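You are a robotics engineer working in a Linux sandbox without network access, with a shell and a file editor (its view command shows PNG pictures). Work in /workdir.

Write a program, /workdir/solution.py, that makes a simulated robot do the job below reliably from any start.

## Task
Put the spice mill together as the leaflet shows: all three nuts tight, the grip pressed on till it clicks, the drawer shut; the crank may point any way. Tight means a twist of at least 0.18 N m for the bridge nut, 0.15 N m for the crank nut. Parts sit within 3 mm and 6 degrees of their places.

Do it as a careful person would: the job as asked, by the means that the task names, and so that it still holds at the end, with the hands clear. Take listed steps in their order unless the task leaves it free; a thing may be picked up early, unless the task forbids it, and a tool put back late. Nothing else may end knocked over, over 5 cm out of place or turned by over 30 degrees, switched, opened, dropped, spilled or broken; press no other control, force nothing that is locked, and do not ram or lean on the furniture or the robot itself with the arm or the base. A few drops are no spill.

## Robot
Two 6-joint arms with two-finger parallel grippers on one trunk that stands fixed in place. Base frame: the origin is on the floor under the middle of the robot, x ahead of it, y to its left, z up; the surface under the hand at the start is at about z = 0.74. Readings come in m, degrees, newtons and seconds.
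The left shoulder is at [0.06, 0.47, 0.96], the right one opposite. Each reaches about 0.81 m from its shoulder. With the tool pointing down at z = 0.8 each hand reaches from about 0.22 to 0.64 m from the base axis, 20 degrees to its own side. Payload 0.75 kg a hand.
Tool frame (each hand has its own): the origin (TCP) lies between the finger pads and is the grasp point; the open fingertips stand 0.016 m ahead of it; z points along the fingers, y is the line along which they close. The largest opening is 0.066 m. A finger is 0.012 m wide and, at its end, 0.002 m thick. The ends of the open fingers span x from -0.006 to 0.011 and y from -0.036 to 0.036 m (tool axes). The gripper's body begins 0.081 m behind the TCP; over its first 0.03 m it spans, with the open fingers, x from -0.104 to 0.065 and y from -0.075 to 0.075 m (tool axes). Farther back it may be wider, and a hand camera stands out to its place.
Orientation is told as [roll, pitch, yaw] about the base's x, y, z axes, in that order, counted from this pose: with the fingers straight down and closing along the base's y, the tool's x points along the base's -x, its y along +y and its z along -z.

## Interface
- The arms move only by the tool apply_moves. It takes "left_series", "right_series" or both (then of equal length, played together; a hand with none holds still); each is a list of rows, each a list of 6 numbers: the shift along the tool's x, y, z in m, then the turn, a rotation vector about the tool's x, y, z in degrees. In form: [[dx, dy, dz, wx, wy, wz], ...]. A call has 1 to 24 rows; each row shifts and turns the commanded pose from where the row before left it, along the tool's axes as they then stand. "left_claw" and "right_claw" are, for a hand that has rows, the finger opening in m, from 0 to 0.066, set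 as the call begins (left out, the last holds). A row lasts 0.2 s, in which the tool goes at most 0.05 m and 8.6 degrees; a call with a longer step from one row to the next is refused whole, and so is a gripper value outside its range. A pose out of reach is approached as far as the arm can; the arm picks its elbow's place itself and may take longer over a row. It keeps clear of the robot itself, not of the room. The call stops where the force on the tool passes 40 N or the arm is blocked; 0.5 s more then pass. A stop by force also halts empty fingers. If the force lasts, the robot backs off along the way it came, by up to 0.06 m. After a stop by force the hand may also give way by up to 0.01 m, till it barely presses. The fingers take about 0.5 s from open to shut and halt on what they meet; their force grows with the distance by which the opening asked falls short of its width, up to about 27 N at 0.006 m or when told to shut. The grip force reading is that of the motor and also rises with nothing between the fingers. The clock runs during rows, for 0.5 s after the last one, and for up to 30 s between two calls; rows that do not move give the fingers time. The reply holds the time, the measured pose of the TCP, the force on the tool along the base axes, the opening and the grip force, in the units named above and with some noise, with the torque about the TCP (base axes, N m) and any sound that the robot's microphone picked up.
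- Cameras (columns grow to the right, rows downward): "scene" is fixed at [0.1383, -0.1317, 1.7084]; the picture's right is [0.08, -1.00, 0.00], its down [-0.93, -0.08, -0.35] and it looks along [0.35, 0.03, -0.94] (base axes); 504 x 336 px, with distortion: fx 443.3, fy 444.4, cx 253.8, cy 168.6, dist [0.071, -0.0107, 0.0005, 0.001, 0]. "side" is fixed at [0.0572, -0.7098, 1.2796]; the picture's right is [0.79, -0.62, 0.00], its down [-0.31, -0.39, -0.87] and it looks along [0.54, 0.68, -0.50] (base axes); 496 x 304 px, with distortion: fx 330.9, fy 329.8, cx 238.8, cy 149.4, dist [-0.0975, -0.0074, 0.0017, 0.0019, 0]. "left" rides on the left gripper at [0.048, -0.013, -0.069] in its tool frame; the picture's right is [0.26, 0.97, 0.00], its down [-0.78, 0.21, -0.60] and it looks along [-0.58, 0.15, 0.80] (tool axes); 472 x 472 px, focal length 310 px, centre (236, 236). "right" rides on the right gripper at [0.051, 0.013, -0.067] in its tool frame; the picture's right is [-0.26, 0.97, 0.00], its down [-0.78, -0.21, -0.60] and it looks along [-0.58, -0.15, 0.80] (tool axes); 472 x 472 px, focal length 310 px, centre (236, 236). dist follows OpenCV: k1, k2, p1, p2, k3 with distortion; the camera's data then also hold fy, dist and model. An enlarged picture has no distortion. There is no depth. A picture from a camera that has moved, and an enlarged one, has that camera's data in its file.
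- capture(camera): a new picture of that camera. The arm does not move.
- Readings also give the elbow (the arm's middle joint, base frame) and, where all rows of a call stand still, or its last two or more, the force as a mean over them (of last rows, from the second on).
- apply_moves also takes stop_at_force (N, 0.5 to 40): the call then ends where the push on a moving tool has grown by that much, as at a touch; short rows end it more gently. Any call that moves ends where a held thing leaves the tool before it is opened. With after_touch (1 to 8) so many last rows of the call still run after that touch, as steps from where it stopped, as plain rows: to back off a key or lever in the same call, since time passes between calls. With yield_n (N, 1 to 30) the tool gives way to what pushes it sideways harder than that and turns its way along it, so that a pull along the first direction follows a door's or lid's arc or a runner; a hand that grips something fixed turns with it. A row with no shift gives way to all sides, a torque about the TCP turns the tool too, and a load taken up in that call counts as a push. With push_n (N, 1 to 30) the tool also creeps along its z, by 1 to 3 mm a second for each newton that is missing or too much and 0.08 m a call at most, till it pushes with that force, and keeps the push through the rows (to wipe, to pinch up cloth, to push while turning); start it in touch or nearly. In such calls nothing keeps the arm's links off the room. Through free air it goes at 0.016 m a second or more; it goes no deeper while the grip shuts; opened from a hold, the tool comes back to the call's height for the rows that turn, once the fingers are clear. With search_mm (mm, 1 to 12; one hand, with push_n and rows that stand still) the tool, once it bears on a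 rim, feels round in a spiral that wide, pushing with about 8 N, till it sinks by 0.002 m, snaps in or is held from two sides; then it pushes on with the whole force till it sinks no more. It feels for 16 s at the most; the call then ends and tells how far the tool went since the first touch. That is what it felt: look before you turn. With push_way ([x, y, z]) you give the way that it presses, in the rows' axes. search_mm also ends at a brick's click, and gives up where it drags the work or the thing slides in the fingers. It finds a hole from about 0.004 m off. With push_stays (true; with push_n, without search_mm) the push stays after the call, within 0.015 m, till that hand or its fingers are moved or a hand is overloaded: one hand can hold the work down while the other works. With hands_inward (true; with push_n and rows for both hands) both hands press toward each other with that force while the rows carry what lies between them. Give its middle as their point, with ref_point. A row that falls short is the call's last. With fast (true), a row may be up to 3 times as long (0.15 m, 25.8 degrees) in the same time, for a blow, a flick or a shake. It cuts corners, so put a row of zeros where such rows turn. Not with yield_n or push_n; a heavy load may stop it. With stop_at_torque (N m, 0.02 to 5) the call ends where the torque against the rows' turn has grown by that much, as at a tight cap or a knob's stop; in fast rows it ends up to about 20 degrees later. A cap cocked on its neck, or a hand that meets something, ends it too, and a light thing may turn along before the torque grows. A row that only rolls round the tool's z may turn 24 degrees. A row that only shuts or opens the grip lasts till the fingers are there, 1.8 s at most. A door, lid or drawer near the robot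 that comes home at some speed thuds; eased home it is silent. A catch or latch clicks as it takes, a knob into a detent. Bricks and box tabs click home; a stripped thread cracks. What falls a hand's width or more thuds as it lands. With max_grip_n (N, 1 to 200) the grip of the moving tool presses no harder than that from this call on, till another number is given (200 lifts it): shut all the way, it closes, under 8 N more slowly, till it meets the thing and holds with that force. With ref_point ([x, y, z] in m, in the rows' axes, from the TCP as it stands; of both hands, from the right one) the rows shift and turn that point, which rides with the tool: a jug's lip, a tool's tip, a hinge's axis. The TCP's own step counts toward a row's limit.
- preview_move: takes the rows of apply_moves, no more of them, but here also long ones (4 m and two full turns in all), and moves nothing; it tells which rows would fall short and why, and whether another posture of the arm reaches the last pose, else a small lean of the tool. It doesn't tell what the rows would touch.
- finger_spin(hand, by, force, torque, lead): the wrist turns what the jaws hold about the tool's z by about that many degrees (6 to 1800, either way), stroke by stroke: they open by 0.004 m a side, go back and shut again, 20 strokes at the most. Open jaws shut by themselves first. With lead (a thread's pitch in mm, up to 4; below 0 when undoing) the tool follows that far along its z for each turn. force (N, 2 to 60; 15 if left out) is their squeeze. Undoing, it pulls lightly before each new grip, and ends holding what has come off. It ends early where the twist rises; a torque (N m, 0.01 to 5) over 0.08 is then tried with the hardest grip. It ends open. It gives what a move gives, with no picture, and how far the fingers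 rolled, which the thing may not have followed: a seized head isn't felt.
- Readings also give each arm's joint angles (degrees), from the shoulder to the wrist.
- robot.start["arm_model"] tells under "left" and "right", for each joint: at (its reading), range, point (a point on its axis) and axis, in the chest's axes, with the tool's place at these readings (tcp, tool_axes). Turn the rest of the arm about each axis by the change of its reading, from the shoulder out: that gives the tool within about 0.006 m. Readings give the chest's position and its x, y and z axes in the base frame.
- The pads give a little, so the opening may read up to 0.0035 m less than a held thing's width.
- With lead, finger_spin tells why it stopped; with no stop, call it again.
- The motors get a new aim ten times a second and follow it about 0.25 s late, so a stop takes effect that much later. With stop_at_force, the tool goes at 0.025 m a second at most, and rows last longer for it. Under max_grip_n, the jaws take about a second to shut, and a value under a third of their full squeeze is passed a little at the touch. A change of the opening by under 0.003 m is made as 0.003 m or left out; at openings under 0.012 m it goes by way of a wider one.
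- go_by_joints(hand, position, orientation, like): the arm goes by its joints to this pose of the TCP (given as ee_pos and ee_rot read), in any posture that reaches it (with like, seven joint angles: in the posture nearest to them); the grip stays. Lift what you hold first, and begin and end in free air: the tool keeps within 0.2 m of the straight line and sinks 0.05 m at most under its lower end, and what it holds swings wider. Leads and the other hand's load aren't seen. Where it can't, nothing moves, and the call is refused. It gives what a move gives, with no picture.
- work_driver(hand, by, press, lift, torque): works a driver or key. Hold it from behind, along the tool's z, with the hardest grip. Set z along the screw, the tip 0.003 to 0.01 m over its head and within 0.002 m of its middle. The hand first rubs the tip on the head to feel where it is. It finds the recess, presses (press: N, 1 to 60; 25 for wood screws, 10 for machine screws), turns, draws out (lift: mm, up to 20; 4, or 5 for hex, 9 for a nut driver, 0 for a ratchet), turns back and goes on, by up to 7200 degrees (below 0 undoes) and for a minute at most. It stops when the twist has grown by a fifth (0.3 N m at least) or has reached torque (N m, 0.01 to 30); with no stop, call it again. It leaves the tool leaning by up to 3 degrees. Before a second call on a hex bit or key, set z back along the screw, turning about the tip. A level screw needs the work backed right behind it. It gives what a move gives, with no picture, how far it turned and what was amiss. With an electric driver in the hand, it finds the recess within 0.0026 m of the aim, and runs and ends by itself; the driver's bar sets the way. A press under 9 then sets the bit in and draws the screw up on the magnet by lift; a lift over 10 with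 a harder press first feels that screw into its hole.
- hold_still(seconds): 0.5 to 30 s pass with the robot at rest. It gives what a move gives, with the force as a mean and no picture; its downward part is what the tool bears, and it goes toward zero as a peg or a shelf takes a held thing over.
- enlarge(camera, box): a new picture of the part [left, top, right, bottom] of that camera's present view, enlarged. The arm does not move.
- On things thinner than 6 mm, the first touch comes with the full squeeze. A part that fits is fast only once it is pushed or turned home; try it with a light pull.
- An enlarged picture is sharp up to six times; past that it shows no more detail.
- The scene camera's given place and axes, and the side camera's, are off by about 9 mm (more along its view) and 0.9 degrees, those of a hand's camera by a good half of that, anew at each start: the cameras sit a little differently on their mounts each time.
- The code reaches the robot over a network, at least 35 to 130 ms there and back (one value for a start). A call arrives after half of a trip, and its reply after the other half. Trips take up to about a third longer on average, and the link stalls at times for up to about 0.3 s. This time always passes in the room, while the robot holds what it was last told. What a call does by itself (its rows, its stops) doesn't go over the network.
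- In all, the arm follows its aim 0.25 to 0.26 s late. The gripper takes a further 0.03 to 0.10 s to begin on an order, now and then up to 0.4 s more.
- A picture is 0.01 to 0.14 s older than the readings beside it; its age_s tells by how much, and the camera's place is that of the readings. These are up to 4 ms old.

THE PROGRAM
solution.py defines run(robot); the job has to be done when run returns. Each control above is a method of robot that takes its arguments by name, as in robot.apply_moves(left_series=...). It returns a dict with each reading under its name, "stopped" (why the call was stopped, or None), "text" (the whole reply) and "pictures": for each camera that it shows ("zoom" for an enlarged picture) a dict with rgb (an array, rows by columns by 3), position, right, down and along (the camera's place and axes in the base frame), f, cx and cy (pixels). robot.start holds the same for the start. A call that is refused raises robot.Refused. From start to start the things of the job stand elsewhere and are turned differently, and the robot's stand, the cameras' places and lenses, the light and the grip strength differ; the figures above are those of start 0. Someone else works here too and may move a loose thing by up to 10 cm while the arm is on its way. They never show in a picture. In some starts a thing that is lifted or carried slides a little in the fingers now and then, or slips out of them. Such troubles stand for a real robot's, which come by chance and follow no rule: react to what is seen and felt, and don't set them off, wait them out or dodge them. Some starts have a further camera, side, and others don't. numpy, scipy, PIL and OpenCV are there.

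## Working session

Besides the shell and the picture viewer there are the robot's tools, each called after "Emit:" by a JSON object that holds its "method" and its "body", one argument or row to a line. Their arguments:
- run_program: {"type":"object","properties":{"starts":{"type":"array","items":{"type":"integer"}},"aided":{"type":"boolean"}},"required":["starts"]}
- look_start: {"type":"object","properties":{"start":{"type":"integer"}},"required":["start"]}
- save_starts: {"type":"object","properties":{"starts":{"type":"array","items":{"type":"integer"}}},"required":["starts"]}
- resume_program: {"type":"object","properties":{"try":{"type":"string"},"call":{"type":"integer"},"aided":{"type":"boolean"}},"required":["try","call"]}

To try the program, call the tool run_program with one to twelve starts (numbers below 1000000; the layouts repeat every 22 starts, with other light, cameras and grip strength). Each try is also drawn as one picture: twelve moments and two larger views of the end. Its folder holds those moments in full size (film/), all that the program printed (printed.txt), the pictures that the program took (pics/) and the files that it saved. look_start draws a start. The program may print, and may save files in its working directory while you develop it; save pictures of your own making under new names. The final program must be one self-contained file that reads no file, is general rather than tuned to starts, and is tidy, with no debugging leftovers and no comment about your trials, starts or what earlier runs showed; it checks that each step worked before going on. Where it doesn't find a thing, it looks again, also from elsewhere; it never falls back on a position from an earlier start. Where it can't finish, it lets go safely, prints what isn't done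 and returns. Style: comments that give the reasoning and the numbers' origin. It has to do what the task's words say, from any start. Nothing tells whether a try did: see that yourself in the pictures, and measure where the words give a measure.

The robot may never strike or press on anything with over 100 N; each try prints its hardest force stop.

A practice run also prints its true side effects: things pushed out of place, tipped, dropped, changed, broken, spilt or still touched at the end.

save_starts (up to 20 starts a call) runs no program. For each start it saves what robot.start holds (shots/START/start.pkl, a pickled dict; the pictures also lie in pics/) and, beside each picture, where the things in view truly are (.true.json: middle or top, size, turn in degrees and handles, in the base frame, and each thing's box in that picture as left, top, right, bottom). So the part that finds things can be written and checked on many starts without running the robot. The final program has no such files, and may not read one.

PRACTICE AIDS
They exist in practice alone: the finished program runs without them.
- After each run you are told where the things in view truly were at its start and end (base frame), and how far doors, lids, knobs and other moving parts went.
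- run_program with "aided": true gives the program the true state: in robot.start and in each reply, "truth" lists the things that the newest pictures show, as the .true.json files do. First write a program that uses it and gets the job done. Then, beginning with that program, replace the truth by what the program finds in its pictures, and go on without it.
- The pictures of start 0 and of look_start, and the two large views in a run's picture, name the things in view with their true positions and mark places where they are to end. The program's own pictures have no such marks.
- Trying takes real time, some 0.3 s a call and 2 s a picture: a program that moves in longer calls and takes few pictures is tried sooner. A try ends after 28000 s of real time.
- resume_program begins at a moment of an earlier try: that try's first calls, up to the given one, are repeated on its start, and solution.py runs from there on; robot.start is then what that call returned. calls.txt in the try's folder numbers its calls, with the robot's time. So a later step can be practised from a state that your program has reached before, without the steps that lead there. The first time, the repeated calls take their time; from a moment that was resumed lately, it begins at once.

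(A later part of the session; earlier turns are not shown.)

View /tmp/m.png

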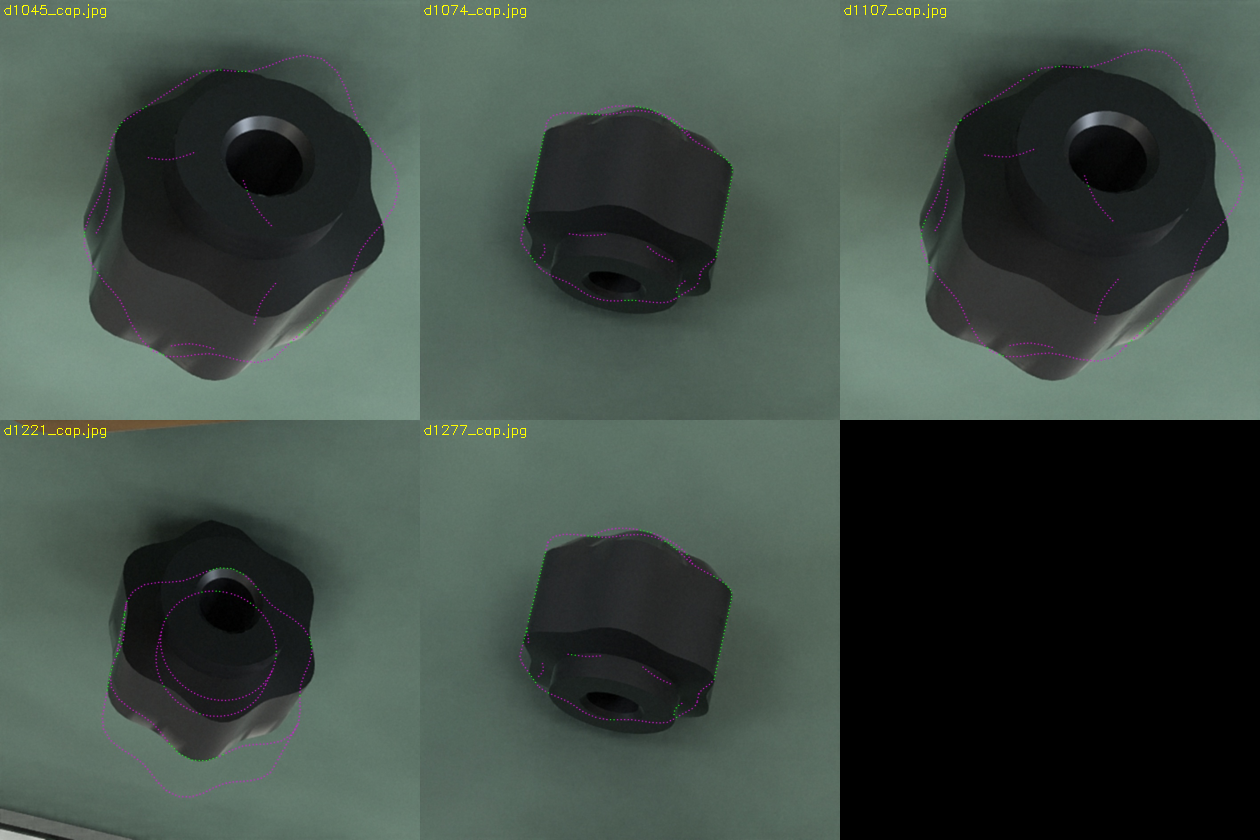

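```bash
cd /workdir; cat src/40_plan.py src/75_clear.py
```

```text
# ---------------------------------------------------------------------------------------------------------------
# Room: what the hand must keep clear of, and the grasps
# ---------------------------------------------------------------------------------------------------------------

def post(r, z0, z1, x=0, y=0):
    return x - r, x + r, y - r, y + r, z0, z1, r


# Boxes (x0, x1, y0, y1, z0, z1, radius of the upright edges) that enclose each thing.
SOLIDS = {
    'mill': [(-84, 56, -66, 66, 0, PORCH, 6), (-42, 42, -46, 46, 0, TOP, 0), (-48, 48, -60, 60, 58, TOP, 6),
             *(post(r, TOP, z, y=y) for y in (-STUD_Y, STUD_Y) for r, z in ((3, STUD_TIP), (6, TOP + 4)))],
    'block': [(-35, 35, -35, 35, 0, 18, 6)],
    'drawer': [(-36, 34, -29, 29, 0, 32, 0), (-55, -36, -9, 9, 8, 26, 3)],
    'spindle': [post(13, 0, 10), post(5, -11, 106)],
    'ring': [post(21, 0, 26)],
    'hopper': [post(34, 17, 34), post(29, 0, 17)],
    'bridge': [(-60, 60, -12, 12, 0, 14, 11)],
    'nut': [post(13, 0, 16)],
    'crank': [post(11, 0, 11.5), (0, 79, -7, 7, 0, 9.5, 6), post(3.5, 0, 25, x=PIN)],
    'cap': [post(13, 0, 18)],
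    'grip': [post(13.5, 9, 33), post(10, 0, 9)],
    'leaflet': [(-3, 100, -213, 213, 0, 312, 0)],
    'lane': [(-143, -84, -34, 34, 0, 40, 5)],
    'assembly': [post(34, TOP, 108), (-13, 13, -61, 61, 108, 138, 11), post(13, 108, 174)],
    'hand': [(-14, 11, -23, 23, -2, 16, 3), (-24, 17, -39, 39, -35, -2, 10), (-32, 32, -42, 42, -81, -35, 10),
             (-24, 24, -76, 76, -107, -80, 0), (24, 66, -24, 24, -92, -66, 0), (-36, 36, -34, 34, -240, -107, 10),
             (-110, -34, -34, 34, -152, -103, 0)],      # one that stays at the mill, in its tool's frame
    'stand': [(-300, 203, -700, 700, 780, 836, 0)],       # the plate that carries the arms, in the base frame
}


def grid(x0, x1, y0, y1, z0, z1, step):
    """Points on the faces of a box."""
    axes = [np.linspace(a, b, int((b - a) / step) + 2) for a, b in ((x0, x1), (y0, y1), (z0, z1))]
    points = np.stack(np.meshgrid(*axes), -1).reshape(-1, 3)
    return points[((points == (x0, y0, z0)) | (points == (x1, y1, z1))).any(1)]


def finger_points():
    """Points on the finger at +y when shut; its sections are (z, x0, x1, y0, y1)."""
    sections = np.array([(-81, -25, 25, 5, 26), (-55, -32, 32, 5, 27), (-35, -23, 16, 4, 25), (16, -5, 6, 0, 2)])
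    rows = [[np.interp(z, sections[:, 0], column) for column in sections.T[1:]] + [z, z]
            for z in np.linspace(-81, 16, 17)]
    return np.unique(np.vstack([grid(*row, 7) for row in rows]), axis=0)


FINGER_POINTS = finger_points()
# The fingers' rail, the hand's camera, the wrist, and the large camera mount.
HAND_POINTS = np.vstack([grid(-24, 24, -76, 76, -107, -80, 10), grid(25, 66, -24, 24, -92, -66, 10),
                         grid(-34, 34, -28, 28, -215, -107, 14), grid(-110, -34, -34, 34, -152, -103, 14)])


LOOSE = ('drawer', 'block', 'hopper', 'bridge', 'crank', 'ring', 'nut', 'nut', 'cap', 'grip', 'spindle')


class Thing:
    def __init__(self, kind, M):
        self.kind, self.pose, self.shape, self.loose = kind, M, SHAPES.get(kind), kind in LOOSE
        self.sure = True        # that it is there, and of the side on which it lies

    @property
    def middle(self):
        return apply(self.pose, self.shape.middle)

    def slide_to(self, M):
        """Takes place and heading from a fit, whose height and tilt only hold the camera's errors."""
        middle = shift(*self.shape.middle)
        self.pose = moved(self.pose @ middle, gap(self.pose @ middle, M @ middle) * (1, 1, 0, 0, 0, 1)) @ inv(middle)


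class Room:
    """The table and some things on it."""

    def __init__(self, things):
        self.boxes = []
        for thing in things:
            for *bounds, r in SOLIDS[thing.kind]:
                low, high = np.array(bounds[::2], float), np.array(bounds[1::2], float)
                self.boxes.append((inv(thing.pose @ shift(*(low + high) / 2)), (high - low) / 2 - (r, r, 0), r))

    def __add__(self, other):
        both = Room([])
        both.boxes = self.boxes + other.boxes
        return both

    def distance(self, points, limit=30.0):
        """The least distance from some points to the things, up to a limit."""
        middle = (points.min(0) + points.max(0)) / 2
        radius = norm(points - middle, axis=1).max()
        for frame, half, r in self.boxes:
            if norm(np.maximum(abs(apply(frame, middle)) - half, 0)) - r - radius < limit:
                d = abs(apply(frame, points)) - half
                flat = np.hypot(*np.maximum(d[:, :2], 0).T) + np.minimum(d[:, :2].max(1), 0) - r
                both = np.hypot(np.maximum(flat, 0), np.maximum(d[:, 2], 0)) + np.minimum(np.maximum(flat, d[:, 2]), 0)
                limit = min(limit, both.min())
        return limit

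    def clearance(self, P, opening):
        """How near the hand comes to anything.  Only the fingertips are let near the table."""
        finger = FINGER_POINTS + (0, opening / 2, 0)
        fingers, hand = apply(P, np.vstack([finger, finger * (1, -1, 1)])), apply(P, HAND_POINTS)
        return min(self.distance(fingers), self.distance(hand) - 2, hand[:, 2].min() - 2, 8 * fingers[:, 2].min())

    def widest(self, poses, least):
        """The widest opening that leaves the hand room at some poses; the wider it is, the more its camera sees."""
        return next((w for w in range(OPEN, least, -5) if all(self.clearance(P, w) > 8 for P in poses)), least)


class Grasp:
    """The tool's pose on a part, the part's width there, the opening to come with, and how little it is liked."""

    def __init__(self, M, width, opening, cost):
        self.pose, self.width, self.opening, self.cost = M, width, opening, cost


PAD = 9         # how far ahead of the TCP the fingers bear on a part: they taper, and meet it near their tips
TILTS = (10, 20, 30, 38, 45, 52)


def pinch(point, azimuth, tilt, width, cost=0.0, spare=16, back=0.0):
    M = lean(point, azimuth, tilt) @ shift(z=-PAD - back)
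    return Grasp(M, width, min(width + spare, OPEN), cost + abs(tilt - 25) / 30)


def grasps_for(kind):
    """The grasps by which a part can be fitted."""
    if kind == 'drawer':
        return [pinch((-18, 0, 18), azimuth, tilt, 58) for azimuth in (0, 180) for tilt in TILTS]
    if kind == 'spindle':
        # Should it have fallen over, it is taken near its cone, where it lies highest, and with the very fingertips.
        return ([pinch((0, 0, z), 0, tilt, 10, (z - 50) / 30, 24) for z in (50, 66, 80) for tilt in TILTS]
                + [pinch((0, 0, z), 0, tilt, 10, 1.5, 24, 2.5) for z in (38, 50) for tilt in (45, 52, 60, 68)])
    if kind == 'ring':
        return [pinch((0, 0, 21), 0, tilt, 42, spare=14) for tilt in TILTS]
    if kind == 'hopper':
        # Wider than the jaws open, it is taken by its wall, which flares by 14 degrees near the rim.
        return [Grasp(shift(0, side * 31.6, 29) @ turn(0, -side * 14) @ lean((0, 0, 0), 0, tilt) @ shift(z=-PAD - 1),
                      3, 22, tilt / 30) for side in (1, -1) for tilt in (0, *TILTS)]
    if kind == 'bridge':
        # Held by one end, it turns in the fingers before a touch can be felt.
        return [pinch((x, 0, 12), 0, tilt, 24, (x / 18) ** 2) for x in (0, -8, -14, -22, -30, -40) for tilt in TILTS]
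    if kind in ('nut', 'cap'):
        return [pinch((0, 0, 11), 0, tilt, 26) for tilt in TILTS]
    if kind == 'crank':
        # Taken by its arm, it turns in the fingers as soon as the hub touches anything.
        return [pinch((x, 0, 10.5), azimuth, tilt, 14 if x else 22, 1.5 if x else 0)
                for x, azimuth in ((0, 0), (0, 180), (20, 0), (26, 180)) for tilt in TILTS]
    # The grip lies on its side, so the fingers come at it from any angle to its axis.
    return [pinch((0, 0, 22.5), 0, tilt, 27, abs(abs(tilt) - 55) / 60 - abs(tilt - 25) / 30 + 0.5 * (tilt < 0))
            for tilt in (-100, -85, -70, -55, -45, -35, -26, 40, 50, 60, 70, 80, 90, 100, 110, 120, 127)]


# Lines along which the jaws can close on a part that is only to be moved: a point, its axes (y is the line),
# the width, how little it is liked, and how far the fingers may tilt from the part's z axis.
ACROSS, ALONG, UPRIGHT = np.eye(4), turn(2, 90), turn(0, 90)
PINCHES = {
    'drawer': [((-18, 0, 16), ACROSS, 58, 0.3, 180), ((12, 0, 16), ACROSS, 58, 0.5, 180),
               ((-49, 0, 17), ACROSS, 17, 1.5, 180), ((-10, 0, 16), UPRIGHT, 31, 1, 180),
               *(((0, y, 24), ACROSS, 4, 1, 45) for y in (-27, 27)), ((32, 0, 24), ALONG, 4, 1.2, 30)],
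    'spindle': [((0, 0, z), ACROSS, 10, 0.3, 150) for z in (32, 55, 78)],
    'ring': [((0, 0, 13), ACROSS, 42, 0.3, 180)],
    'hopper': [((0, 0, 8), ACROSS, 52, 0.5, -70)],          # by its foot, and then only from beside or below
    'bridge': [((x, 0, 7), axes, width, 0.3 + abs(x) / 45, 180)
               for x in (0, -25, -48, 25) for axes, width in ((ACROSS, 24), (UPRIGHT, 14))],
    'nut': [((0, 0, 10.5), ACROSS, 26, 0.3, 180)],
    'cap': [((0, 0, 10.5), ACROSS, 26, 0.3, 180)],
    'crank': [*(((x, 0, 5), ACROSS, 14, 0.3 + abs(x - 30) / 40, 180) for x in (22, 40, 56)),
              ((35, 0, 5), UPRIGHT, 10, 0.5, 180), *(((0, 0, 6), turn(2, a), 22, 1.2, 70) for a in (0, 25, -25))],
    # The grip's head is nearly a ball; taken askew, it turns between the closing jaws.
    'grip': [((0, 0, 22), ACROSS, 27, 0.3, 180), ((0, 0, 10), ACROSS, 20, 1.5, 180), ((0, 0, 17), UPRIGHT, 33, 1.5, 0),
             *(((0, 0, 21), turn(0, a), 29, 0.3 + a / 35, 180) for a in (20, 40))],
}


def rough_grasps(kind):
    """The grasps by which a part can be moved, however it lies.  Some are shallow, to stay off the table."""
    grasps = grasps_for(kind)
    for point, axes, width, cost, limit in PINCHES[kind]:
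        for tilt in range(-180, 180, 12):
            for azimuth, back in ((0, 0), (180, 0), (0, 4.5), (180, 4.5)):
                if abs(tilt) <= limit or 0 < -limit <= abs(tilt):
                    M = shift(*point) @ axes @ lean((0, 0, 0), azimuth, tilt) @ shift(z=-PAD - back)
                    grasps.append(Grasp(M, width, min(width + 12, OPEN), cost + back / 9))
    return grasps
# ---------------------------------------------------------------------------------------------------------------
# Parts that are in the way, have fallen over, or lie where no hand can take them
# ---------------------------------------------------------------------------------------------------------------

SHOVE = 54          # the longest push between two looks: a pushed part soon veers off


def pushed(thing, start, direction, radius):
    """The poses of a part, each 2 mm, as a round peg goes against it in a straight line.

    The part slides and turns as the table's friction, spread evenly under it, lets it; the peg slips along it
    where it would have to push more than 25 degrees off the edge's normal.
    """
    hull = cv2.convexHull(np.float32(apply(thing.pose, thing.shape.points)[:, :2]))[:, 0]
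    edge = level(np.vstack([np.linspace(a, b, int(norm(b - a)) + 2)[1:] for a, b in zip(hull, np.roll(hull, 1, 0))]), 0)
    spread, M = 0.5 * ((edge - edge.mean(0)) ** 2).sum(1).mean(), np.eye(4)
    for step in count():
        peg, points = start + 2 * step * direction, apply(M, edge)
        contact, middle = points[norm(points - peg, axis=1).argmin()], points.mean(0)
        if norm(contact - peg) < radius:
            lever = np.cross((0, 0, 1), contact - middle)
            give, normal = np.eye(3) + np.outer(lever, lever) / spread, (contact - peg) / norm(contact - peg)
            angle = np.clip(wrap(heading(np.linalg.solve(give, direction)) - heading(normal)), -25, 25)
            force = apply(turn(2, angle), normal)
            force *= (radius - norm(contact - peg)) / max(normal @ give @ force, 0.5)
            M = shift(*middle + force) @ turn(2, np.degrees(lever @ force / spread)) @ shift(*-middle) @ M
        yield M @ thing.pose


class Porter(Handler):
    def within_reach(self, kind, M, room, limit=np.inf):
        return any(effort(hold) < limit for hold in self.takes(kind, M, room, rough_grasps(kind)))

    def leave_on_table(self, thing, takes):
        """One of some holds, and a hold that leaves the part on a free patch, as near to its first rest as can be."""
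        kind, room = thing.kind, self.room(thing)
        for more in (0, 25, 40, 55, 70, 90):
            pitch = RESTS[kind][0][0]
            pitch = abs(pitch - more)
            sides = {(pitch, 0), (-pitch, 0), (0, pitch), (0, -pitch)} if len(spins(kind)) < 3 else [(pitch, 0)]
            legs = [(take, hold_on_table(take.arm, take.grasp, kind, M, room, 0.75 if more else 0.3))
                    for tilts in sides for M in self.free_places(thing, tilts, takes[0].arm, *self.arms, spots=4)
                    for take in takes]
            best = min(legs, key=lambda leg: effort(*leg), default=None)
            if best and effort(*best) < np.inf:
                return best

    def put_aside(self, thing):
        """Moves a part to a free patch; tells whether there was a way to."""
        def awkward(take):
            # A hand tilts by some 55 degrees; a grasp farther than that from the part's top can't set it upright.
            return effort(take) + max(125 - slant(take.grasp.pose), 0) / 10 * (RESTS[thing.kind][0][0] == 0)

        if not thing.sure:
            self.inspect(thing)
        takes = feasible(self.takes(thing.kind, thing.pose, self.room(thing), rough_grasps(thing.kind)))
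        leg = takes and self.leave_on_table(thing, sorted(takes, key=awkward)[:5])
        if leg:
            self.carry(thing, *leg)
        return bool(leg)

    def carry(self, thing, take, leave):
        print('CARRY', thing.kind, take.arm.side, round(take.cost, 1), round(leave.cost, 1), to_vector(take.grasp.pose), to_vector(leave.pose))
        self.pick(thing, take)
        self.set_down(leave)

    def put_down(self, arm):
        """Empties a hand."""
        leg = self.leave_on_table(arm.held[0], [Hold(0, arm, arm.grasp, None)])
        if leg is None:
            raise Trouble(f'there is no place to put the {arm.held[0].kind} down')
        self.set_down(leg[1])

    def pushes(self, thing, arms):
        """The straight pushes that one of the arms can give a part: length, hold, direction, the part's poses.

        The peg is the shut fingertips, or the cone of the held spindle, which reaches behind the mill and farther out.
        """
        held = arms[0].held
        if held:
            radius, tool = 13 if thing.middle[2] > 9 else 7, inv(held[1])
            styles = [shift(z=16) @ turn(1, -a) @ turn(2, -heading(tool[:2, 2])) @ tool for a in (0, 12, 24, 36)]
        else:
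            radius, styles = 5, [lean((0, 0, 7), 0, tilt) @ shift(z=-16) for tilt in (10, 25, 40, 50, 57)]
        room, part = self.room(thing, *held[:1] if held else ()), Room([thing])
        middle = thing.middle * (1, 1, 0)
        # A part veers off by up to 25 degrees, and must not go over the table's edge.
        for angle in range(-60, 61, 15) if self.ahead(middle) < 70 else range(0, 360, 15):
            along, across = turn(2, angle)[:3, :2].T
            half = abs((apply(thing.pose, thing.shape.points) - middle) @ across).max()
            for aside in np.array([0, -1, 1]) * half * (0.75 if half > 25 else 0.4):
                start = middle + aside * across
                while part.distance(start[None] + (0, 0, 8)) < radius + 9:
                    start = start - 2 * along
                hold = self.hold_for_pushing(start, along * SHOVE, styles, room, arms, part)
                if hold.cost < np.inf:
                    poses = list(islice(pushed(thing, start, along, radius), 100))
                    for length in (24, 38, SHOVE, 80, 110, 140, 170, 198):
                        end = self.hold_for_pushing(start + along * length, 0 * along, styles, room, arms, Room([]))
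                        if end.cost == np.inf or any(room.distance(apply(M, thing.shape.points)) < 1
                                                     for M in poses[length // 2:max(length // 2 - 16, 8):-4]):
                            break
                        yield length, hold, along, poses

    def plan_push(self, thing, goal_room, arms):
        """The shortest push after which a hand can take a part, or else one that brings it nearer and into the open."""
        def remoteness(M):
            p = apply(M, thing.shape.middle)
            return min(abs(norm((p - arm.shoulder)[:2]) - 450) for arm in self.arms) - goal_room.distance(p[None], 60)

        def trouble(push):
            # What is drawn toward the shoulder stays within reach, wherever it veers.
            length, hold, along, _ = push
            outward = thing.middle - hold.arm.shoulder
            return length + 25 * hold.cost + max(norm(outward[:2]) - 560, 0) * along @ outward / norm(outward) / 2

        pushes = sorted(self.pushes(thing, arms), key=trouble)
        for length, hold, along, poses in pushes:
            if any(effort(take) < 2.5 for take in self.takes(thing.kind, poses[length // 2], goal_room, grasps_for(thing.kind))):
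                break
        else:
            gains = [remoteness(thing.pose) - remoteness(poses[length // 2]) - length / 8 for length, _, _, poses in pushes]
            if max(gains, default=0) <= 0:
                return None
            length, hold, along, poses = pushes[np.argmax(gains)]
        return hold, along * min(length, SHOVE), poses[min(length, SHOVE) // 2]

    def hold_for_pushing(self, start, way, styles, room, arms, part):
        def room_for(arm, P):
            if arm.held is None:
                return True
            spine = apply(P @ arm.held[1], [(0, 0, z) for z in (-11, 0, 20, 35, 50, 65)])
            return all(room.distance(spine + move) > 8 and room.distance(spine[1:2] + move) > 16
                       for move in (0 * way, way / 2, way, (0, 0, 25), (0, 0, 50)))

        holds = [Hold(np.inf, None, None, None)]
        for arm in arms if room.distance(np.array([start + way * k + (0, 0, 8) for k in (0, 0.5, 1)])) > 7 else ():
            opening = arm.width if arm.held else 0
            tools = [shift(*start) @ turn(2, heading(start - arm.shoulder) + aside) @ style
                     for style in styles for aside in (0, -12, 12, -25, 25, -40, 40, -65, 65, -90, 90)]
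            options = [(P, [P, shift(*way) @ P, shift(*way / 2) @ P, shift(z=35) @ P]) for P in tools
                       if arm.margin(P) > 0 and room_for(arm, P) and part.clearance(P, opening) > 2.5]
            holds.append(easiest(arm, None, room, opening, options))
        return min(holds, key=lambda hold: hold.cost)

    def nudge(self, thing, goal_room, arms):
        """Pushes a part toward a place where a hand can take it; tells whether there was a way to."""
        push = self.plan_push(thing, goal_room, arms)
        if push:
            self.shove(thing, *push)
        return bool(push)

    def shove(self, thing, hold, way, expected):
        arm, before = hold.arm, thing.middle
        print('SHOVE', thing.kind, arm.side, round(hold.cost, 1), to_vector(hold.pose), way, to_vector(expected))
        self.travel(arm, shift(z=45) @ hold.pose, self.room().widest([shift(z=28) @ hold.pose], 0))
        arm.line(shift(z=35) @ hold.pose, 6)
        P = shift(*apply(self.see_lying(arm, thing, 4), thing.shape.middle) - before) @ hold.pose
        if not arm.held:
            arm.jaws(0)
        self.lower(arm, P, feel=0, step=6)
        # Where the shoulder has to rise on the way, its friction is taken up first, or the peg would drag.
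        for _ in range(6 if (arm.joints_for(shift(*way) @ P) - arm.joints)[1] < -0.3 else 0):
            if (arm.pose - P)[2, 3] < 2:
                arm.line(shift(z=3.5) @ arm.pose, 3)
        for share in np.linspace(0, 1, int(norm(way) / 5) + 1)[1:]:
            arm.line(shift(*way * share) @ P, 2.5)
            print('    shove', gap(shift(*way * share) @ P, arm.pose), arm.force)
            if norm(gap(shift(*way * share) @ P, arm.pose)[:2]) > 8:
                break
        arm.line(shift(*-6 * way / norm(way)) @ arm.pose, 3)
        self.lift(arm, 35)
        thing.pose, self.begun = expected, True
        self.inspect(thing)

    def free(self, thing):
        """Does one thing that makes a part easier to take: moves it, moves a neighbour, or pushes it."""
        neighbours = [t for t in self.movable() if t is not thing and norm(t.middle - thing.middle) < 160]
        if not (self.put_aside(thing)
                or any(self.within_reach(thing.kind, thing.pose, self.room(thing, t)) and self.put_aside(t)
                       for t in neighbours)
                or self.nudge(thing, self.room(thing), self.arms)):
            raise Trouble(f'no hand can get at the {thing.kind}', thing)

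    def movable(self):
        """The parts that may be put elsewhere for the time being."""
        return [t for t in self.things if t.loose and t.kind not in ('block', 'spindle')]

    def stranded(self, limit=3.5):
        """The parts that no hand could take with less effort than limit, once the mill is built up."""
        room = Room([t for t in self.things if not t.loose or t.kind == 'block'] + [Thing('assembly', np.eye(4))])
        # After many setbacks it is better to get on; a part is tried for again when its turn comes.
        return [t for t in self.movable() if self.setbacks < 7 and not self.within_reach(t.kind, t.pose, room, limit)]

    def bring_near(self, arms):
        """Moves or pushes the stranded parts, as far as there is a way to."""
        for thing in self.stranded():
            for _ in range(7):
                if not thing.sure:
                    self.inspect(thing)
                room = self.room(thing, *self.loose('spindle')) + Room([Thing('assembly', np.eye(4))])
                if not ((arms[0].held is None and self.put_aside(thing)) or self.nudge(thing, room, arms)):
                    break
                if thing not in self.stranded():
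                    break

    def fetch(self, kind, leave):
        """Gets a part into a hand that can bring it to the mill; gives the hold for that."""
        for arm in self.arms:
            if arm.held:
                thing, old = arm.held[0], arm.hold
                # After a failure the same grasp gets one more try; more for the spindle, which can't stand on the table.
                if thing.kind == kind and old.failures < (4 if kind == 'spindle' else 1):
                    hold = leave(arm, arm.grasp, self.room(thing))
                    old.failures += 1
                    if hold.cost < np.inf:
                        return hold
                self.put_down(arm)
        for _ in range(8):
            plans = [(*self.plan(thing, leave), thing) for thing in self.loose(kind)]
            cost, legs, thing = min(plans, key=lambda plan: plan[0])
            if cost == np.inf:
                self.free(thing)
                continue
            print('PLAN', thing.kind, *[f'{a.arm.side} {a.cost:.1f} {b.cost:.1f} {a.grasp.pose[:3, 3]} {180 - slant(a.grasp.pose):.0f} {to_vector(b.pose)}' for a, b in legs])
            take, hold = legs[-1]
            if len(legs) > 1:
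                self.carry(thing, *legs[0])
                take.pose = shift(*(thing.pose - legs[0][1].pose)[:2, 3]) @ take.pose
            if thing.sure:
                self.pick(thing, take)
                return hold
        raise Trouble(f'no way was found to bring the {kind} to the mill')
```

```bash
cd /workdir; sed -n 60,136p src/10_shapes.py; sed -n '/^def fit/,$p' src/20_vision.py
```

```text
        normal /= norm(normal, axis=1)[:, None] + 1e-12
        normals = [normal[np.vstack(sides)]]
        # A bend of over 50 degrees shows as a line even where both of its faces are seen.
        sharp = [(normals[0][:, 0] * normals[0][:, 1]).sum(1) < 0.65]
        for rim in rims:
            i = n_points + np.arange(len(rim))
            points.append(rim)
            edges.append(np.c_[i, np.roll(i, -1)])
            normals.append(np.tile([0, 0, 1.0], (len(rim), 2, 1)))
            sharp.append(np.ones(len(rim), bool))
            n_points += len(rim)
        self.points, self.edges = np.vstack(points), np.vstack(edges)
        self.normals, self.sharp = np.vstack(normals), np.concatenate(sharp)
        self.triangles = np.vstack([quads[:, [0, 1, 2]], quads[:, [0, 2, 3]]])
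        self.middle = (self.points.min(0) + self.points.max(0)) / 2
        self.radius = norm(self.points - self.middle, axis=1).max()


PORCH, TOP, STUD_Y, STUD_TIP, RECESS = 7.5, 74, 48, 130, 58     # heights on the mill, and its studs
PIN = 70        # from the crank's hub to its pin


def mill_shape():
    lofts = [prism(oblong(-48, 48, -60, 60, 6), 58, TOP), prism(oblong(-84, 56, -66, 66, 6), 0, PORCH),
             prism(oblong(-42, 42, 30, 46), PORCH, 42), prism(oblong(-42, 42, -46, -30), PORCH, 42),
             prism(oblong(-42, 42, -46, 46), 42, 58)]
    rims = [level(circle(21.5), TOP)]
    for side in (-1, 1):
        stud = (0, side * STUD_Y)
        lofts.append(prism(circle(6.1, 6, stud), TOP, TOP + 4.2))
        lofts.append(lathe([(3, TOP + 4.2), (3, STUD_TIP - 1), (2.1, STUD_TIP), (0, STUD_TIP)], 24, stud))
        rims.append(level(circle(3.5, 24, (-72, side * 56.2)), PORCH + 0.5))
    return Shape(lofts, rims)


def drawer_shape():
    """The origin is under the middle of the box; the knob is toward -x."""
    outer, inner = oblong(-30.3, 34.1, -29, 29), oblong(-30.3, 30.1, -25, 25)
    box = np.array([level(outer * 0, 0), level(outer, 0), level(outer, 30.3), level(inner, 30.3), level(inner, 4.5),
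                    level(inner * 0, 4.5)])
    knob = lathe([(4.5, 0), (4.5, 7.9), (6.1, 8.2), (8.6, 10.5), (8.6, 15.6), (6, 19.2), (0, 19.2)], 24)
    return Shape([box, prism(oblong(-36, -30.3, -29, 29), 0, 32), apply(shift(-36, 0, 16.9) @ turn(1, -90), knob)])


def finger_shapes(grow=0.0):
    """Both fingers when shut, in the tool's frame: wedges that taper to the tip."""
    g = grow
    tip = np.array([[5.6 + g, -g], [5.6 + g, 0.2 + g], [-4.8 - g, 0.2 + g], [-4.8 - g, -g]])
    root = np.array([[15.3 + g, 5 - g if g else 24.7], [15.3 + g, 24.8 + g], [-22.8 - g, 14 + g], [-22.8 - g, 5 - g]])
    loft = np.array([level(root, -35), level(tip, 16 + g), level(np.tile(tip.mean(0), (4, 1)), 16 + g)])
    return Shape([loft]), Shape([(loft * [1, -1, 1])[:, ::-1]])


HOPPER_PROFILE = [(27, 0), (26.7, 5), (24.9, 10), (26.7, 13), (28.4, 16), (30.4, 20), (31.7, 24), (33.1, 28), (34, 34)]

# A part's origin is at the foot of its axis as it stands in the mill; the spindle's is under its cone.
SHAPES = {
    'mill': mill_shape(),
    'block': Shape([prism(oblong(-35, 35, -35, 35, 6), 0, 18)]),
    'drawer': drawer_shape(),
    'spindle': Shape([lathe([(0, -11), (3.5, -11), (3.5, 0), (13.1, 0), (13.1, 2.1), (5, 20.2), (5, 86.2),
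                             (2.9, 86.2), (2.9, 105.3), (2.5, 105.7), (0, 105.7)], 32)]),
    'ring': Shape([lathe([(15, 0), (19.8, 0), (21, 1.5), (21, 26), (16.8, 26), (14, 8), (15, 0)])]),
    'hopper': Shape([lathe([(21.5, 10), (21.5, 0), *HOPPER_PROFILE, (31.4, 34), (26, 20), (21.5, 10)], 48)]),
    'bridge': Shape([prism(oblong(-60, 60, -12, 12, 11, 6), 0, 14)],
                    [level(circle(r, 24, (x, 0)), 14) for r, x in ((3.7, -STUD_Y), (5.5, 0), (3.7, STUD_Y))]),
    'nut': Shape([lathe([(0, 0), (6.5, 0), (6.5, 5.5), (12.2, 5.5), (12.9, 6.4), (12.9, 14.7), (12.2, 16), (0, 16)])],
                 [level(circle(3.85, 24), 16)]),
    'crank': Shape([prism(circle(11), 0, 11.7), prism(oblong(8, 79, -7, 7, 6.9, 6), 0, 9.7),
                    lathe([(3.5, 9.7), (3.5, 24), (2.3, 25.2), (0, 25.2)], 24, (PIN, 0))],
                   [level(circle(3.3, 24), 11.7)]),
    'cap': Shape([prism(circle(7), 0, 4), np.array([level(star(*r), z) for r, z in (
        ((0, 0), 4), ((13.07, 11.2), 4), ((13.07, 11.2), 15), ((10.06, 8.63), 18), ((0, 0), 18))])]),
    'grip': Shape([lathe([(0, 0), (8, 0), (8.5, 6), (12.5, 17), (13.5, 22), (13, 27), (10, 31), (5, 33), (0, 33)], 32)]),
    'leaflet': Shape([prism(oblong(0, 1, -210, 210), 9, 309)]),
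}
FINGERS, FINGER_MASKS = finger_shapes(), finger_shapes(0.8)
def fit(sights, start, expected, sigma, frame, others=(), reaches=(10, 6, 4, 3, 2, 2)):
    """Fits one pose to sights: (view, shape, the shape's offset from that pose).

    The pose is held toward the expected one; sigma is its spread along and about the axes of frame.
    """
    M, prior = start, np.diag(1 / np.asarray(sigma, float) ** 2)
    for reach in reaches:
        slopes, offsets, clears = [], [], []
        for view, shape, offset in sights:
            points, normals = view.outline(shape, M @ offset, others)
            if len(points):
                found, clear = view.nearest_edges(view.pixels(points), normals, reach)
                p = apply(inv(view.camera), points)
                slope = np.c_[normals, -(normals * p[:, :2]).sum(1) / p[:, 2]] * view.f / p[:, 2:]
                slope = slope @ view.camera[:3, :3].T @ frame[:3, :3]
                slopes.append(np.c_[slope, np.radians(np.cross(apply(inv(frame), points), slope))])
                offsets.append(found)
                clears.append(clear)
        if not slopes:
            return Fit(M, 0.0, 0, np.zeros((6, 6)))
        J, found, clear = np.vstack(slopes), np.concatenate(offsets), np.concatenate(clears)
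        strayed = to_vector(inv(frame) @ M @ inv(expected) @ frame)
        # A wide search also takes wrong edges, so it is trusted less.
        trust = min(1.0, (3 / reach) ** 2)
        w = clear * trust
        for _ in range(8):
            weight = J.T @ (J * w[:, None])
            step = np.linalg.solve(weight + prior, J.T @ (w * found) - prior @ strayed)
            rest = found - J @ step
            w = clear * trust / (1 + (rest / (0.25 * reach)) ** 2) ** 2
        M = frame @ from_vector(step) @ inv(frame) @ M
    return Fit(M, float((clear * (abs(rest) < 1)).mean()), len(rest), weight)


def locate(view, shape, expected, sigma, frame=None, others=(), guesses=None, reach=None, keep=2):
    """Finds a shape in one view: slides each guess into place, then fits the best of them."""
    frame = pose(None, apply(expected, shape.middle)) if frame is None else frame
    reach = 3 * max(sigma[:3]) if reach is None else reach
    slid = sorted((view.slide(shape, M, reach, others) for M in guesses or [expected]), key=lambda s: -s[0])
    fits = [fit([(view, shape, np.eye(4))], M, expected, sigma, frame, others) for _, M in slid[:keep]]
    return max(fits, key=lambda f: f.score)
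```

```bash
cd /workdir; awk '$1>=940 && $1<=958' runs/049_start30/moves.txt | cut -c1-260; echo; awk '$1>=1003 && $1<=1010' runs/049_start30/moves.txt | cut -c1-260; echo C; awk '$1>=752 && $1<=757' runs/049_start30/moves.txt | cut -c1-300; echo; awk '$1>=516 && $1<=526' runs/049_start45/moves.txt | cut -c1-300
```

```text
940 1366.2 apply r 2 [0. 0. 0. 0. 0. 0.] {'max_grip_n': 200, 'right_claw': 0.0} -> [0.4688, -0.2198, 0.7596] [-2.3, -46.6, -42.1] F [0.5, 0.3, 3.6] T [-0.08, -0.01, 0.05] w 0.0238 32.9 
941 1367.6 apply r 4 [-10.3  -0.4  -9.6   0.   -0.    0. ] {} -> [0.4669, -0.2209, 0.763] [-2.4, -46.1, -42.5] F [2.2, 2.3, -1.6] T [0.1, -0.01, 0.06] w 0.0238 33.2 
942 1369.0 apply r 4 [-10.7   1.7  -9.3  -0.4  -0.5  -0.2] {} -> [0.4683, -0.2211, 0.7761] [-2.5, -46.5, -42.4] F [1.7, 2.8, -2.2] T [0.11, 0.01, 0.01] w 0.0238 33.2 
943 1370.4 apply r 4 [-9.7  0.8 -9.8 -0.4 -0.2 -0.2] {} -> [0.4697, -0.2205, 0.79] [-2.5, -46.8, -41.8] F [2.8, 1.7, -1.8] T [0.07, 0.02, 0.02] w 0.0233 33.0 
945 1375.3 apply r 20 [-170.9 -395.1 -110.3   -5.9   38.5  -33.4] {} -> [0.2996, -0.5629, 1.1319] [1.4, -3.2, -20.2] F [2.0, -0.9, 1.4] T [-0.08, -0.09, -0.01] w 0.0233 32.7 
946 1380.4 apply l 22 [-358.3 -444.9  321.2   26.2  -37.9   72.3] {'left_claw': 0.04} -> [0.5458, 0.0352, 0.9856] [3.3, -43.3, -59.1] F [-3.4, 2.9, 0.0] T [0.02, 0.04, -0.03] w 0.0405 0.2 
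947 1381.8 apply l 4 [30.2 -1.1 36.8  0.3 -1.8 -0.1] {'left_claw': 0.04} -> [0.5501, 0.0285, 0.9478] [3.7, -46.0, -59.7] F [0.2, -0.4, 1.2] T [0.08, 0.05, -0.03] w 0.0405 0.2 
948 1383.2 apply l 4 [19.2 -0.3 12.9  0.3  0.9 -0.3] {} -> [0.5472, 0.0322, 0.9248] [3.2, -45.1, -59.4] F [-0.1, -1.0, 1.0] T [0.06, 0.03, -0.02] w 0.0405 0.0 
950 1384.6 apply l 3 [5.3 1.8 6.1 0.1 0.  0.1] {} -> [0.549, 0.0334, 0.9149] [2.9, -44.9, -59.1] F [-0.3, 0.0, 0.4] T [0.01, 0.0, -0.03] w 0.0405 0.1 
951 1385.8 apply l 3 [ 5.3 -1.3  5.9  0.1 -0.2  0.2] {} -> [0.55, 0.0325, 0.9095] [3.3, -45.3, -59.7] F [1.0, 0.1, 0.9] T [0.05, 0.01, 0.01] w 0.0405 0.1 
952 1387.0 apply l 3 [ 6.3 -1.7  5.   0.   0.2 -0.2] {} -> [0.5497, 0.0337, 0.8994] [3.2, -45.2, -59.5] F [0.5, 0.2, 0.9] T [0.04, 0.04, -0.02] w 0.0405 0.1 
953 1388.2 apply l 3 [ 4.6 -2.1  5.   0.1  0.1 -0.1] {} -> [0.5496, 0.0334, 0.8941] [3.0, -45.1, -59.3] F [0.3, -0.7, 1.9] T [0.06, 0.06, -0.03] w 0.0405 0.0 
954 1389.4 apply l 2 [0. 0. 0. 0. 0. 0.] {'left_claw': 0.026} -> [0.5493, 0.0327, 0.8932] [2.6, -45.4, -59.0] F [0.6, -0.6, 0.4] T [0.04, 0.06, -0.04] w 0.0264 0.0 
955 1390.6 apply l 3 [ 0.6  3.8 -0.1  2.8  0.2  3.2] {'stop_at_force': 15} -> [0.5486, 0.0356, 0.8866] [2.5, -44.2, -63.3] F [-3.6, 3.2, 0.5] T [-0.02, -0.05, -0.01] w 0.0264 0.0 
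956 1392.2 apply l 5 [-7.1  3.3 -4.1 -0.4 -0.8  0.1] {'stop_at_force': 15} -> [0.5518, 0.0345, 0.8915] [3.0, -44.6, -63.4] F [-3.2, 1.2, -0.2] T [-0.02, -0.06, 0.01] w 0.0264 0.0 
957 1395.2 apply r 21 [-397.7  294.   401.1  -33.9  -31.1  -96.5] {} -> [0.5312, -0.33, 1.0619] [9.2, -24.9, 39.9] F [-2.5, -0.7, -0.9] T [-0.04, 0.08, 0.0] w 0.0 16.6 {'stopped': 'stopped in row 12 (right hand): the held thing left the tool; the commanded pos
958 1397.9 apply r 10 [ -4.7   0.6 -55.8   0.1  -0.    0.2] {} -> [0.5246, -0.3471, 1.1037] [9.9, -24.0, 39.6] F [0.6, 0.9, -0.7] T [0.01, -0.12, -0.05] w 0.0 16.2 

1003 1441.3 apply r 2 [-1.7 -0.8 -1.3  0.2 -0.4  0. ] {'stop_at_force': 15} -> [0.4413, -0.3697, 0.7563] [0.9, 37.1, -142.6] F [1.5, -0.3, -1.6] T [0.08, -0.05, 0.02] w 0.042 0.0 
1004 1442.5 apply r 2 [0. 0. 0. 0. 0. 0.] {'max_grip_n': 200, 'right_claw': 0.0} -> [0.4406, -0.3702, 0.7561] [1.0, 36.8, -142.6] F [-0.2, -0.5, 0.6] T [0.08, -0.04, 0.01] w 0.0236 32.9 
1005 1443.9 apply r 4 [  8.4   0.4 -11.3  -0.1  -0.   -0. ] {} -> [0.4386, -0.3707, 0.7665] [0.8, 36.4, -142.6] F [2.1, 0.5, -2.2] T [0.09, -0.04, -0.02] w 0.0236 33.4 
1006 1445.3 apply r 4 [  9.8   1.4 -10.2  -0.3   0.4  -0. ] {} -> [0.4399, -0.3715, 0.7789] [0.8, 36.5, -143.2] F [1.4, -0.8, -2.3] T [0.13, 0.0, 0.03] w 0.0236 33.0 
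1007 1446.3 apply r 2 [ 5.3 -0.1 -5.1  0.   0.2 -0.5] {} -> [0.4409, -0.3694, 0.7871] [1.0, 36.9, -142.6] F [1.4, -0.1, -1.8] T [0.02, 0.04, 0.0] w 0.0236 33.3 
1009 1449.3 apply r 24 [ 194.1  -16.9 -282.    50.3   21.5 -109.5] {} -> [0.4756, -0.3498, 0.9544] [45.2, 36.9, -63.5] F [0.1, -0.1, -1.5] T [0.0, -0.01, -0.07] w 0.0 25.8 {'stopped': 'stopped in row 11 (right hand): the held thing left the tool; the commanded
1010 1451.7 apply r 9 [  6.    6.  -52.1   0.   -0.2   0.1] {} -> [0.4575, -0.3808, 0.9881] [44.8, 37.3, -64.1] F [2.9, 0.5, 0.0] T [-0.02, -0.03, -0.07] w 0.0 25.8 
C
752 999.3 apply r 3 [ 2.6  0.5  3.8 -0.2 -0.1  0.1] {'stop_at_force': 15} -> [0.5854, -0.0687, 0.8908] [-2.4, -37.3, 89.2] F [2.0, 1.0, 0.4] T [-0.07, 0.04, 0.06] w 0.0243 32.8 
753 1000.1 apply r 1 [ 0.6 -0.2 -0.4  0.  -0.1  0.3] {'stop_at_force': 15} -> [0.5849, -0.0673, 0.8913] [-2.1, -37.8, 89.0] F [-2.3, -1.2, -0.1] T [0.0, -0.08, -0.07] w 0.0243 33.4 
754 1001.1 apply r 2 [ 1.6 -0.7 -1.3  0.2  0.4  0.2] {'stop_at_force': 15} -> [0.5838, -0.0677, 0.8884] [-1.7, -37.7, 88.5] F [4.7, 2.3, 5.3] T [-0.03, 0.05, 0.06] w 0.0243 33.5 
755 1002.1 apply r 2 [ 1.3 -1.8 -1.   0.4  0.2 -0.2] {'stop_at_force': 15} -> [0.5837, -0.0678, 0.8884] [-1.7, -37.7, 88.4] F [-2.1, 0.2, 1.0] T [0.03, -0.1, -0.06] w 0.0243 32.6 
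756 1003.4 apply r 2 [ 1.2 -1.8 -0.9  0.4  0.2 -0.3] {'stop_at_force': 15} -> [0.5848, -0.0701, 0.8871] [-2.4, -36.9, 89.2] F [-2.5, -1.3, 0.1] T [0.11, -0.23, -0.07] w 0.0243 33.1 {'stopped': 'stopped in row 2 (right hand): the force on the tool passed its limit at 40 N (the readings are from after
757 1004.6 apply r 3 [ 1.2 -0.6  2.8  0.  -0.5  0.3] {} -> [0.5851, -0.0701, 0.888] [-2.0, -37.3, 88.7] F [-6.2, -2.8, 0.0] T [-0.07, 0.03, 0.03] w 0.0243 33.3 

516 664.3 apply l 12 [-37.8 179.1   4.7 -29.4  -1.9 -59.1] {} -> [0.4844, 0.0821, 0.9515] [-3.8, -26.3, 9.9] F [1.8, -2.9, -1.4] T [-0.07, -0.02, -0.04] w 0.0245 31.0 
517 665.5 apply l 3 [13.3  7.5 33.7 -1.7 -0.6 -0.2] {} -> [0.4877, 0.0875, 0.9326] [-3.6, -27.9, 10.9] F [0.8, -0.3, 0.2] T [0.02, 0.07, 0.01] w 0.0245 31.2 
518 667.2 apply l 5 [14.2  2.3 25.7 -1.1  1.   0.5] {} -> [0.4872, 0.0889, 0.9038] [-2.2, -26.8, 10.6] F [0.4, 0.5, 0.9] T [0.04, 0.05, 0.02] w 0.0245 31.2 
519 668.5 apply l 3 [ 4.8 -0.   8.7  0.1 -0.1  0.2] {} -> [0.4875, 0.089, 0.8932] [-2.2, -27.0, 10.5] F [-0.2, 0.1, 0.5] T [0.07, 0.09, 0.05] w 0.0245 31.1 
522 670.3 apply l 3 [ 2.2 -1.1  2.3 -0.3  0.3 -0.1] {} -> [0.4864, 0.0906, 0.8867] [-1.5, -26.7, 10.4] F [-1.2, 2.4, -0.2] T [-0.08, -0.01, -0.05] w 0.0245 31.0 
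523 671.6 apply l 2 [-0.2 -2.6  0.2  0.4 -0.1 -0.2] {'stop_at_force': 15} -> [0.4845, 0.0855, 0.8869] [-1.8, -26.8, 10.1] F [-0.2, -0.6, -0.4] T [0.0, 0.0, 0.0] w 0.0245 31.1 {'stopped': 'stopped in row 2 (left hand): the force on the tool passed its limit at 40 N (the readings are from after the st
524 673.6 apply l 4 [-1.4  2.3  3.9 -0.   0.  -0.5] {} -> [0.4869, 0.0876, 0.8861] [-2.4, -26.8, 11.2] F [-0.5, -0.2, -1.4] T [-0.01, -0.03, -0.03] w 0.0245 31.1 {'stopped': 'stopped in row 4 (left hand): the force on the tool passed its limit at 40 N (the readings are from after the stop); the comm
525 674.6 apply l 2 [ 1.5  0.4  2.5 -0.2  0.2  0.1] {} -> [0.4869, 0.0876, 0.886] [-2.4, -26.8, 11.2] F [0.6, 0.2, 0.0] T [0.08, 0.02, 0.02] w 0.0245 31.0 
526 675.8 apply l 2 [ 1.5  0.4  2.5 -0.2  0.2  0.1] {} -> [0.4865, 0.0876, 0.8851] [-2.3, -26.6, 11.3] F [-2.4, 3.1, -0.9] T [-0.16, -0.02, -0.06] w 0.0245 31.2 
```

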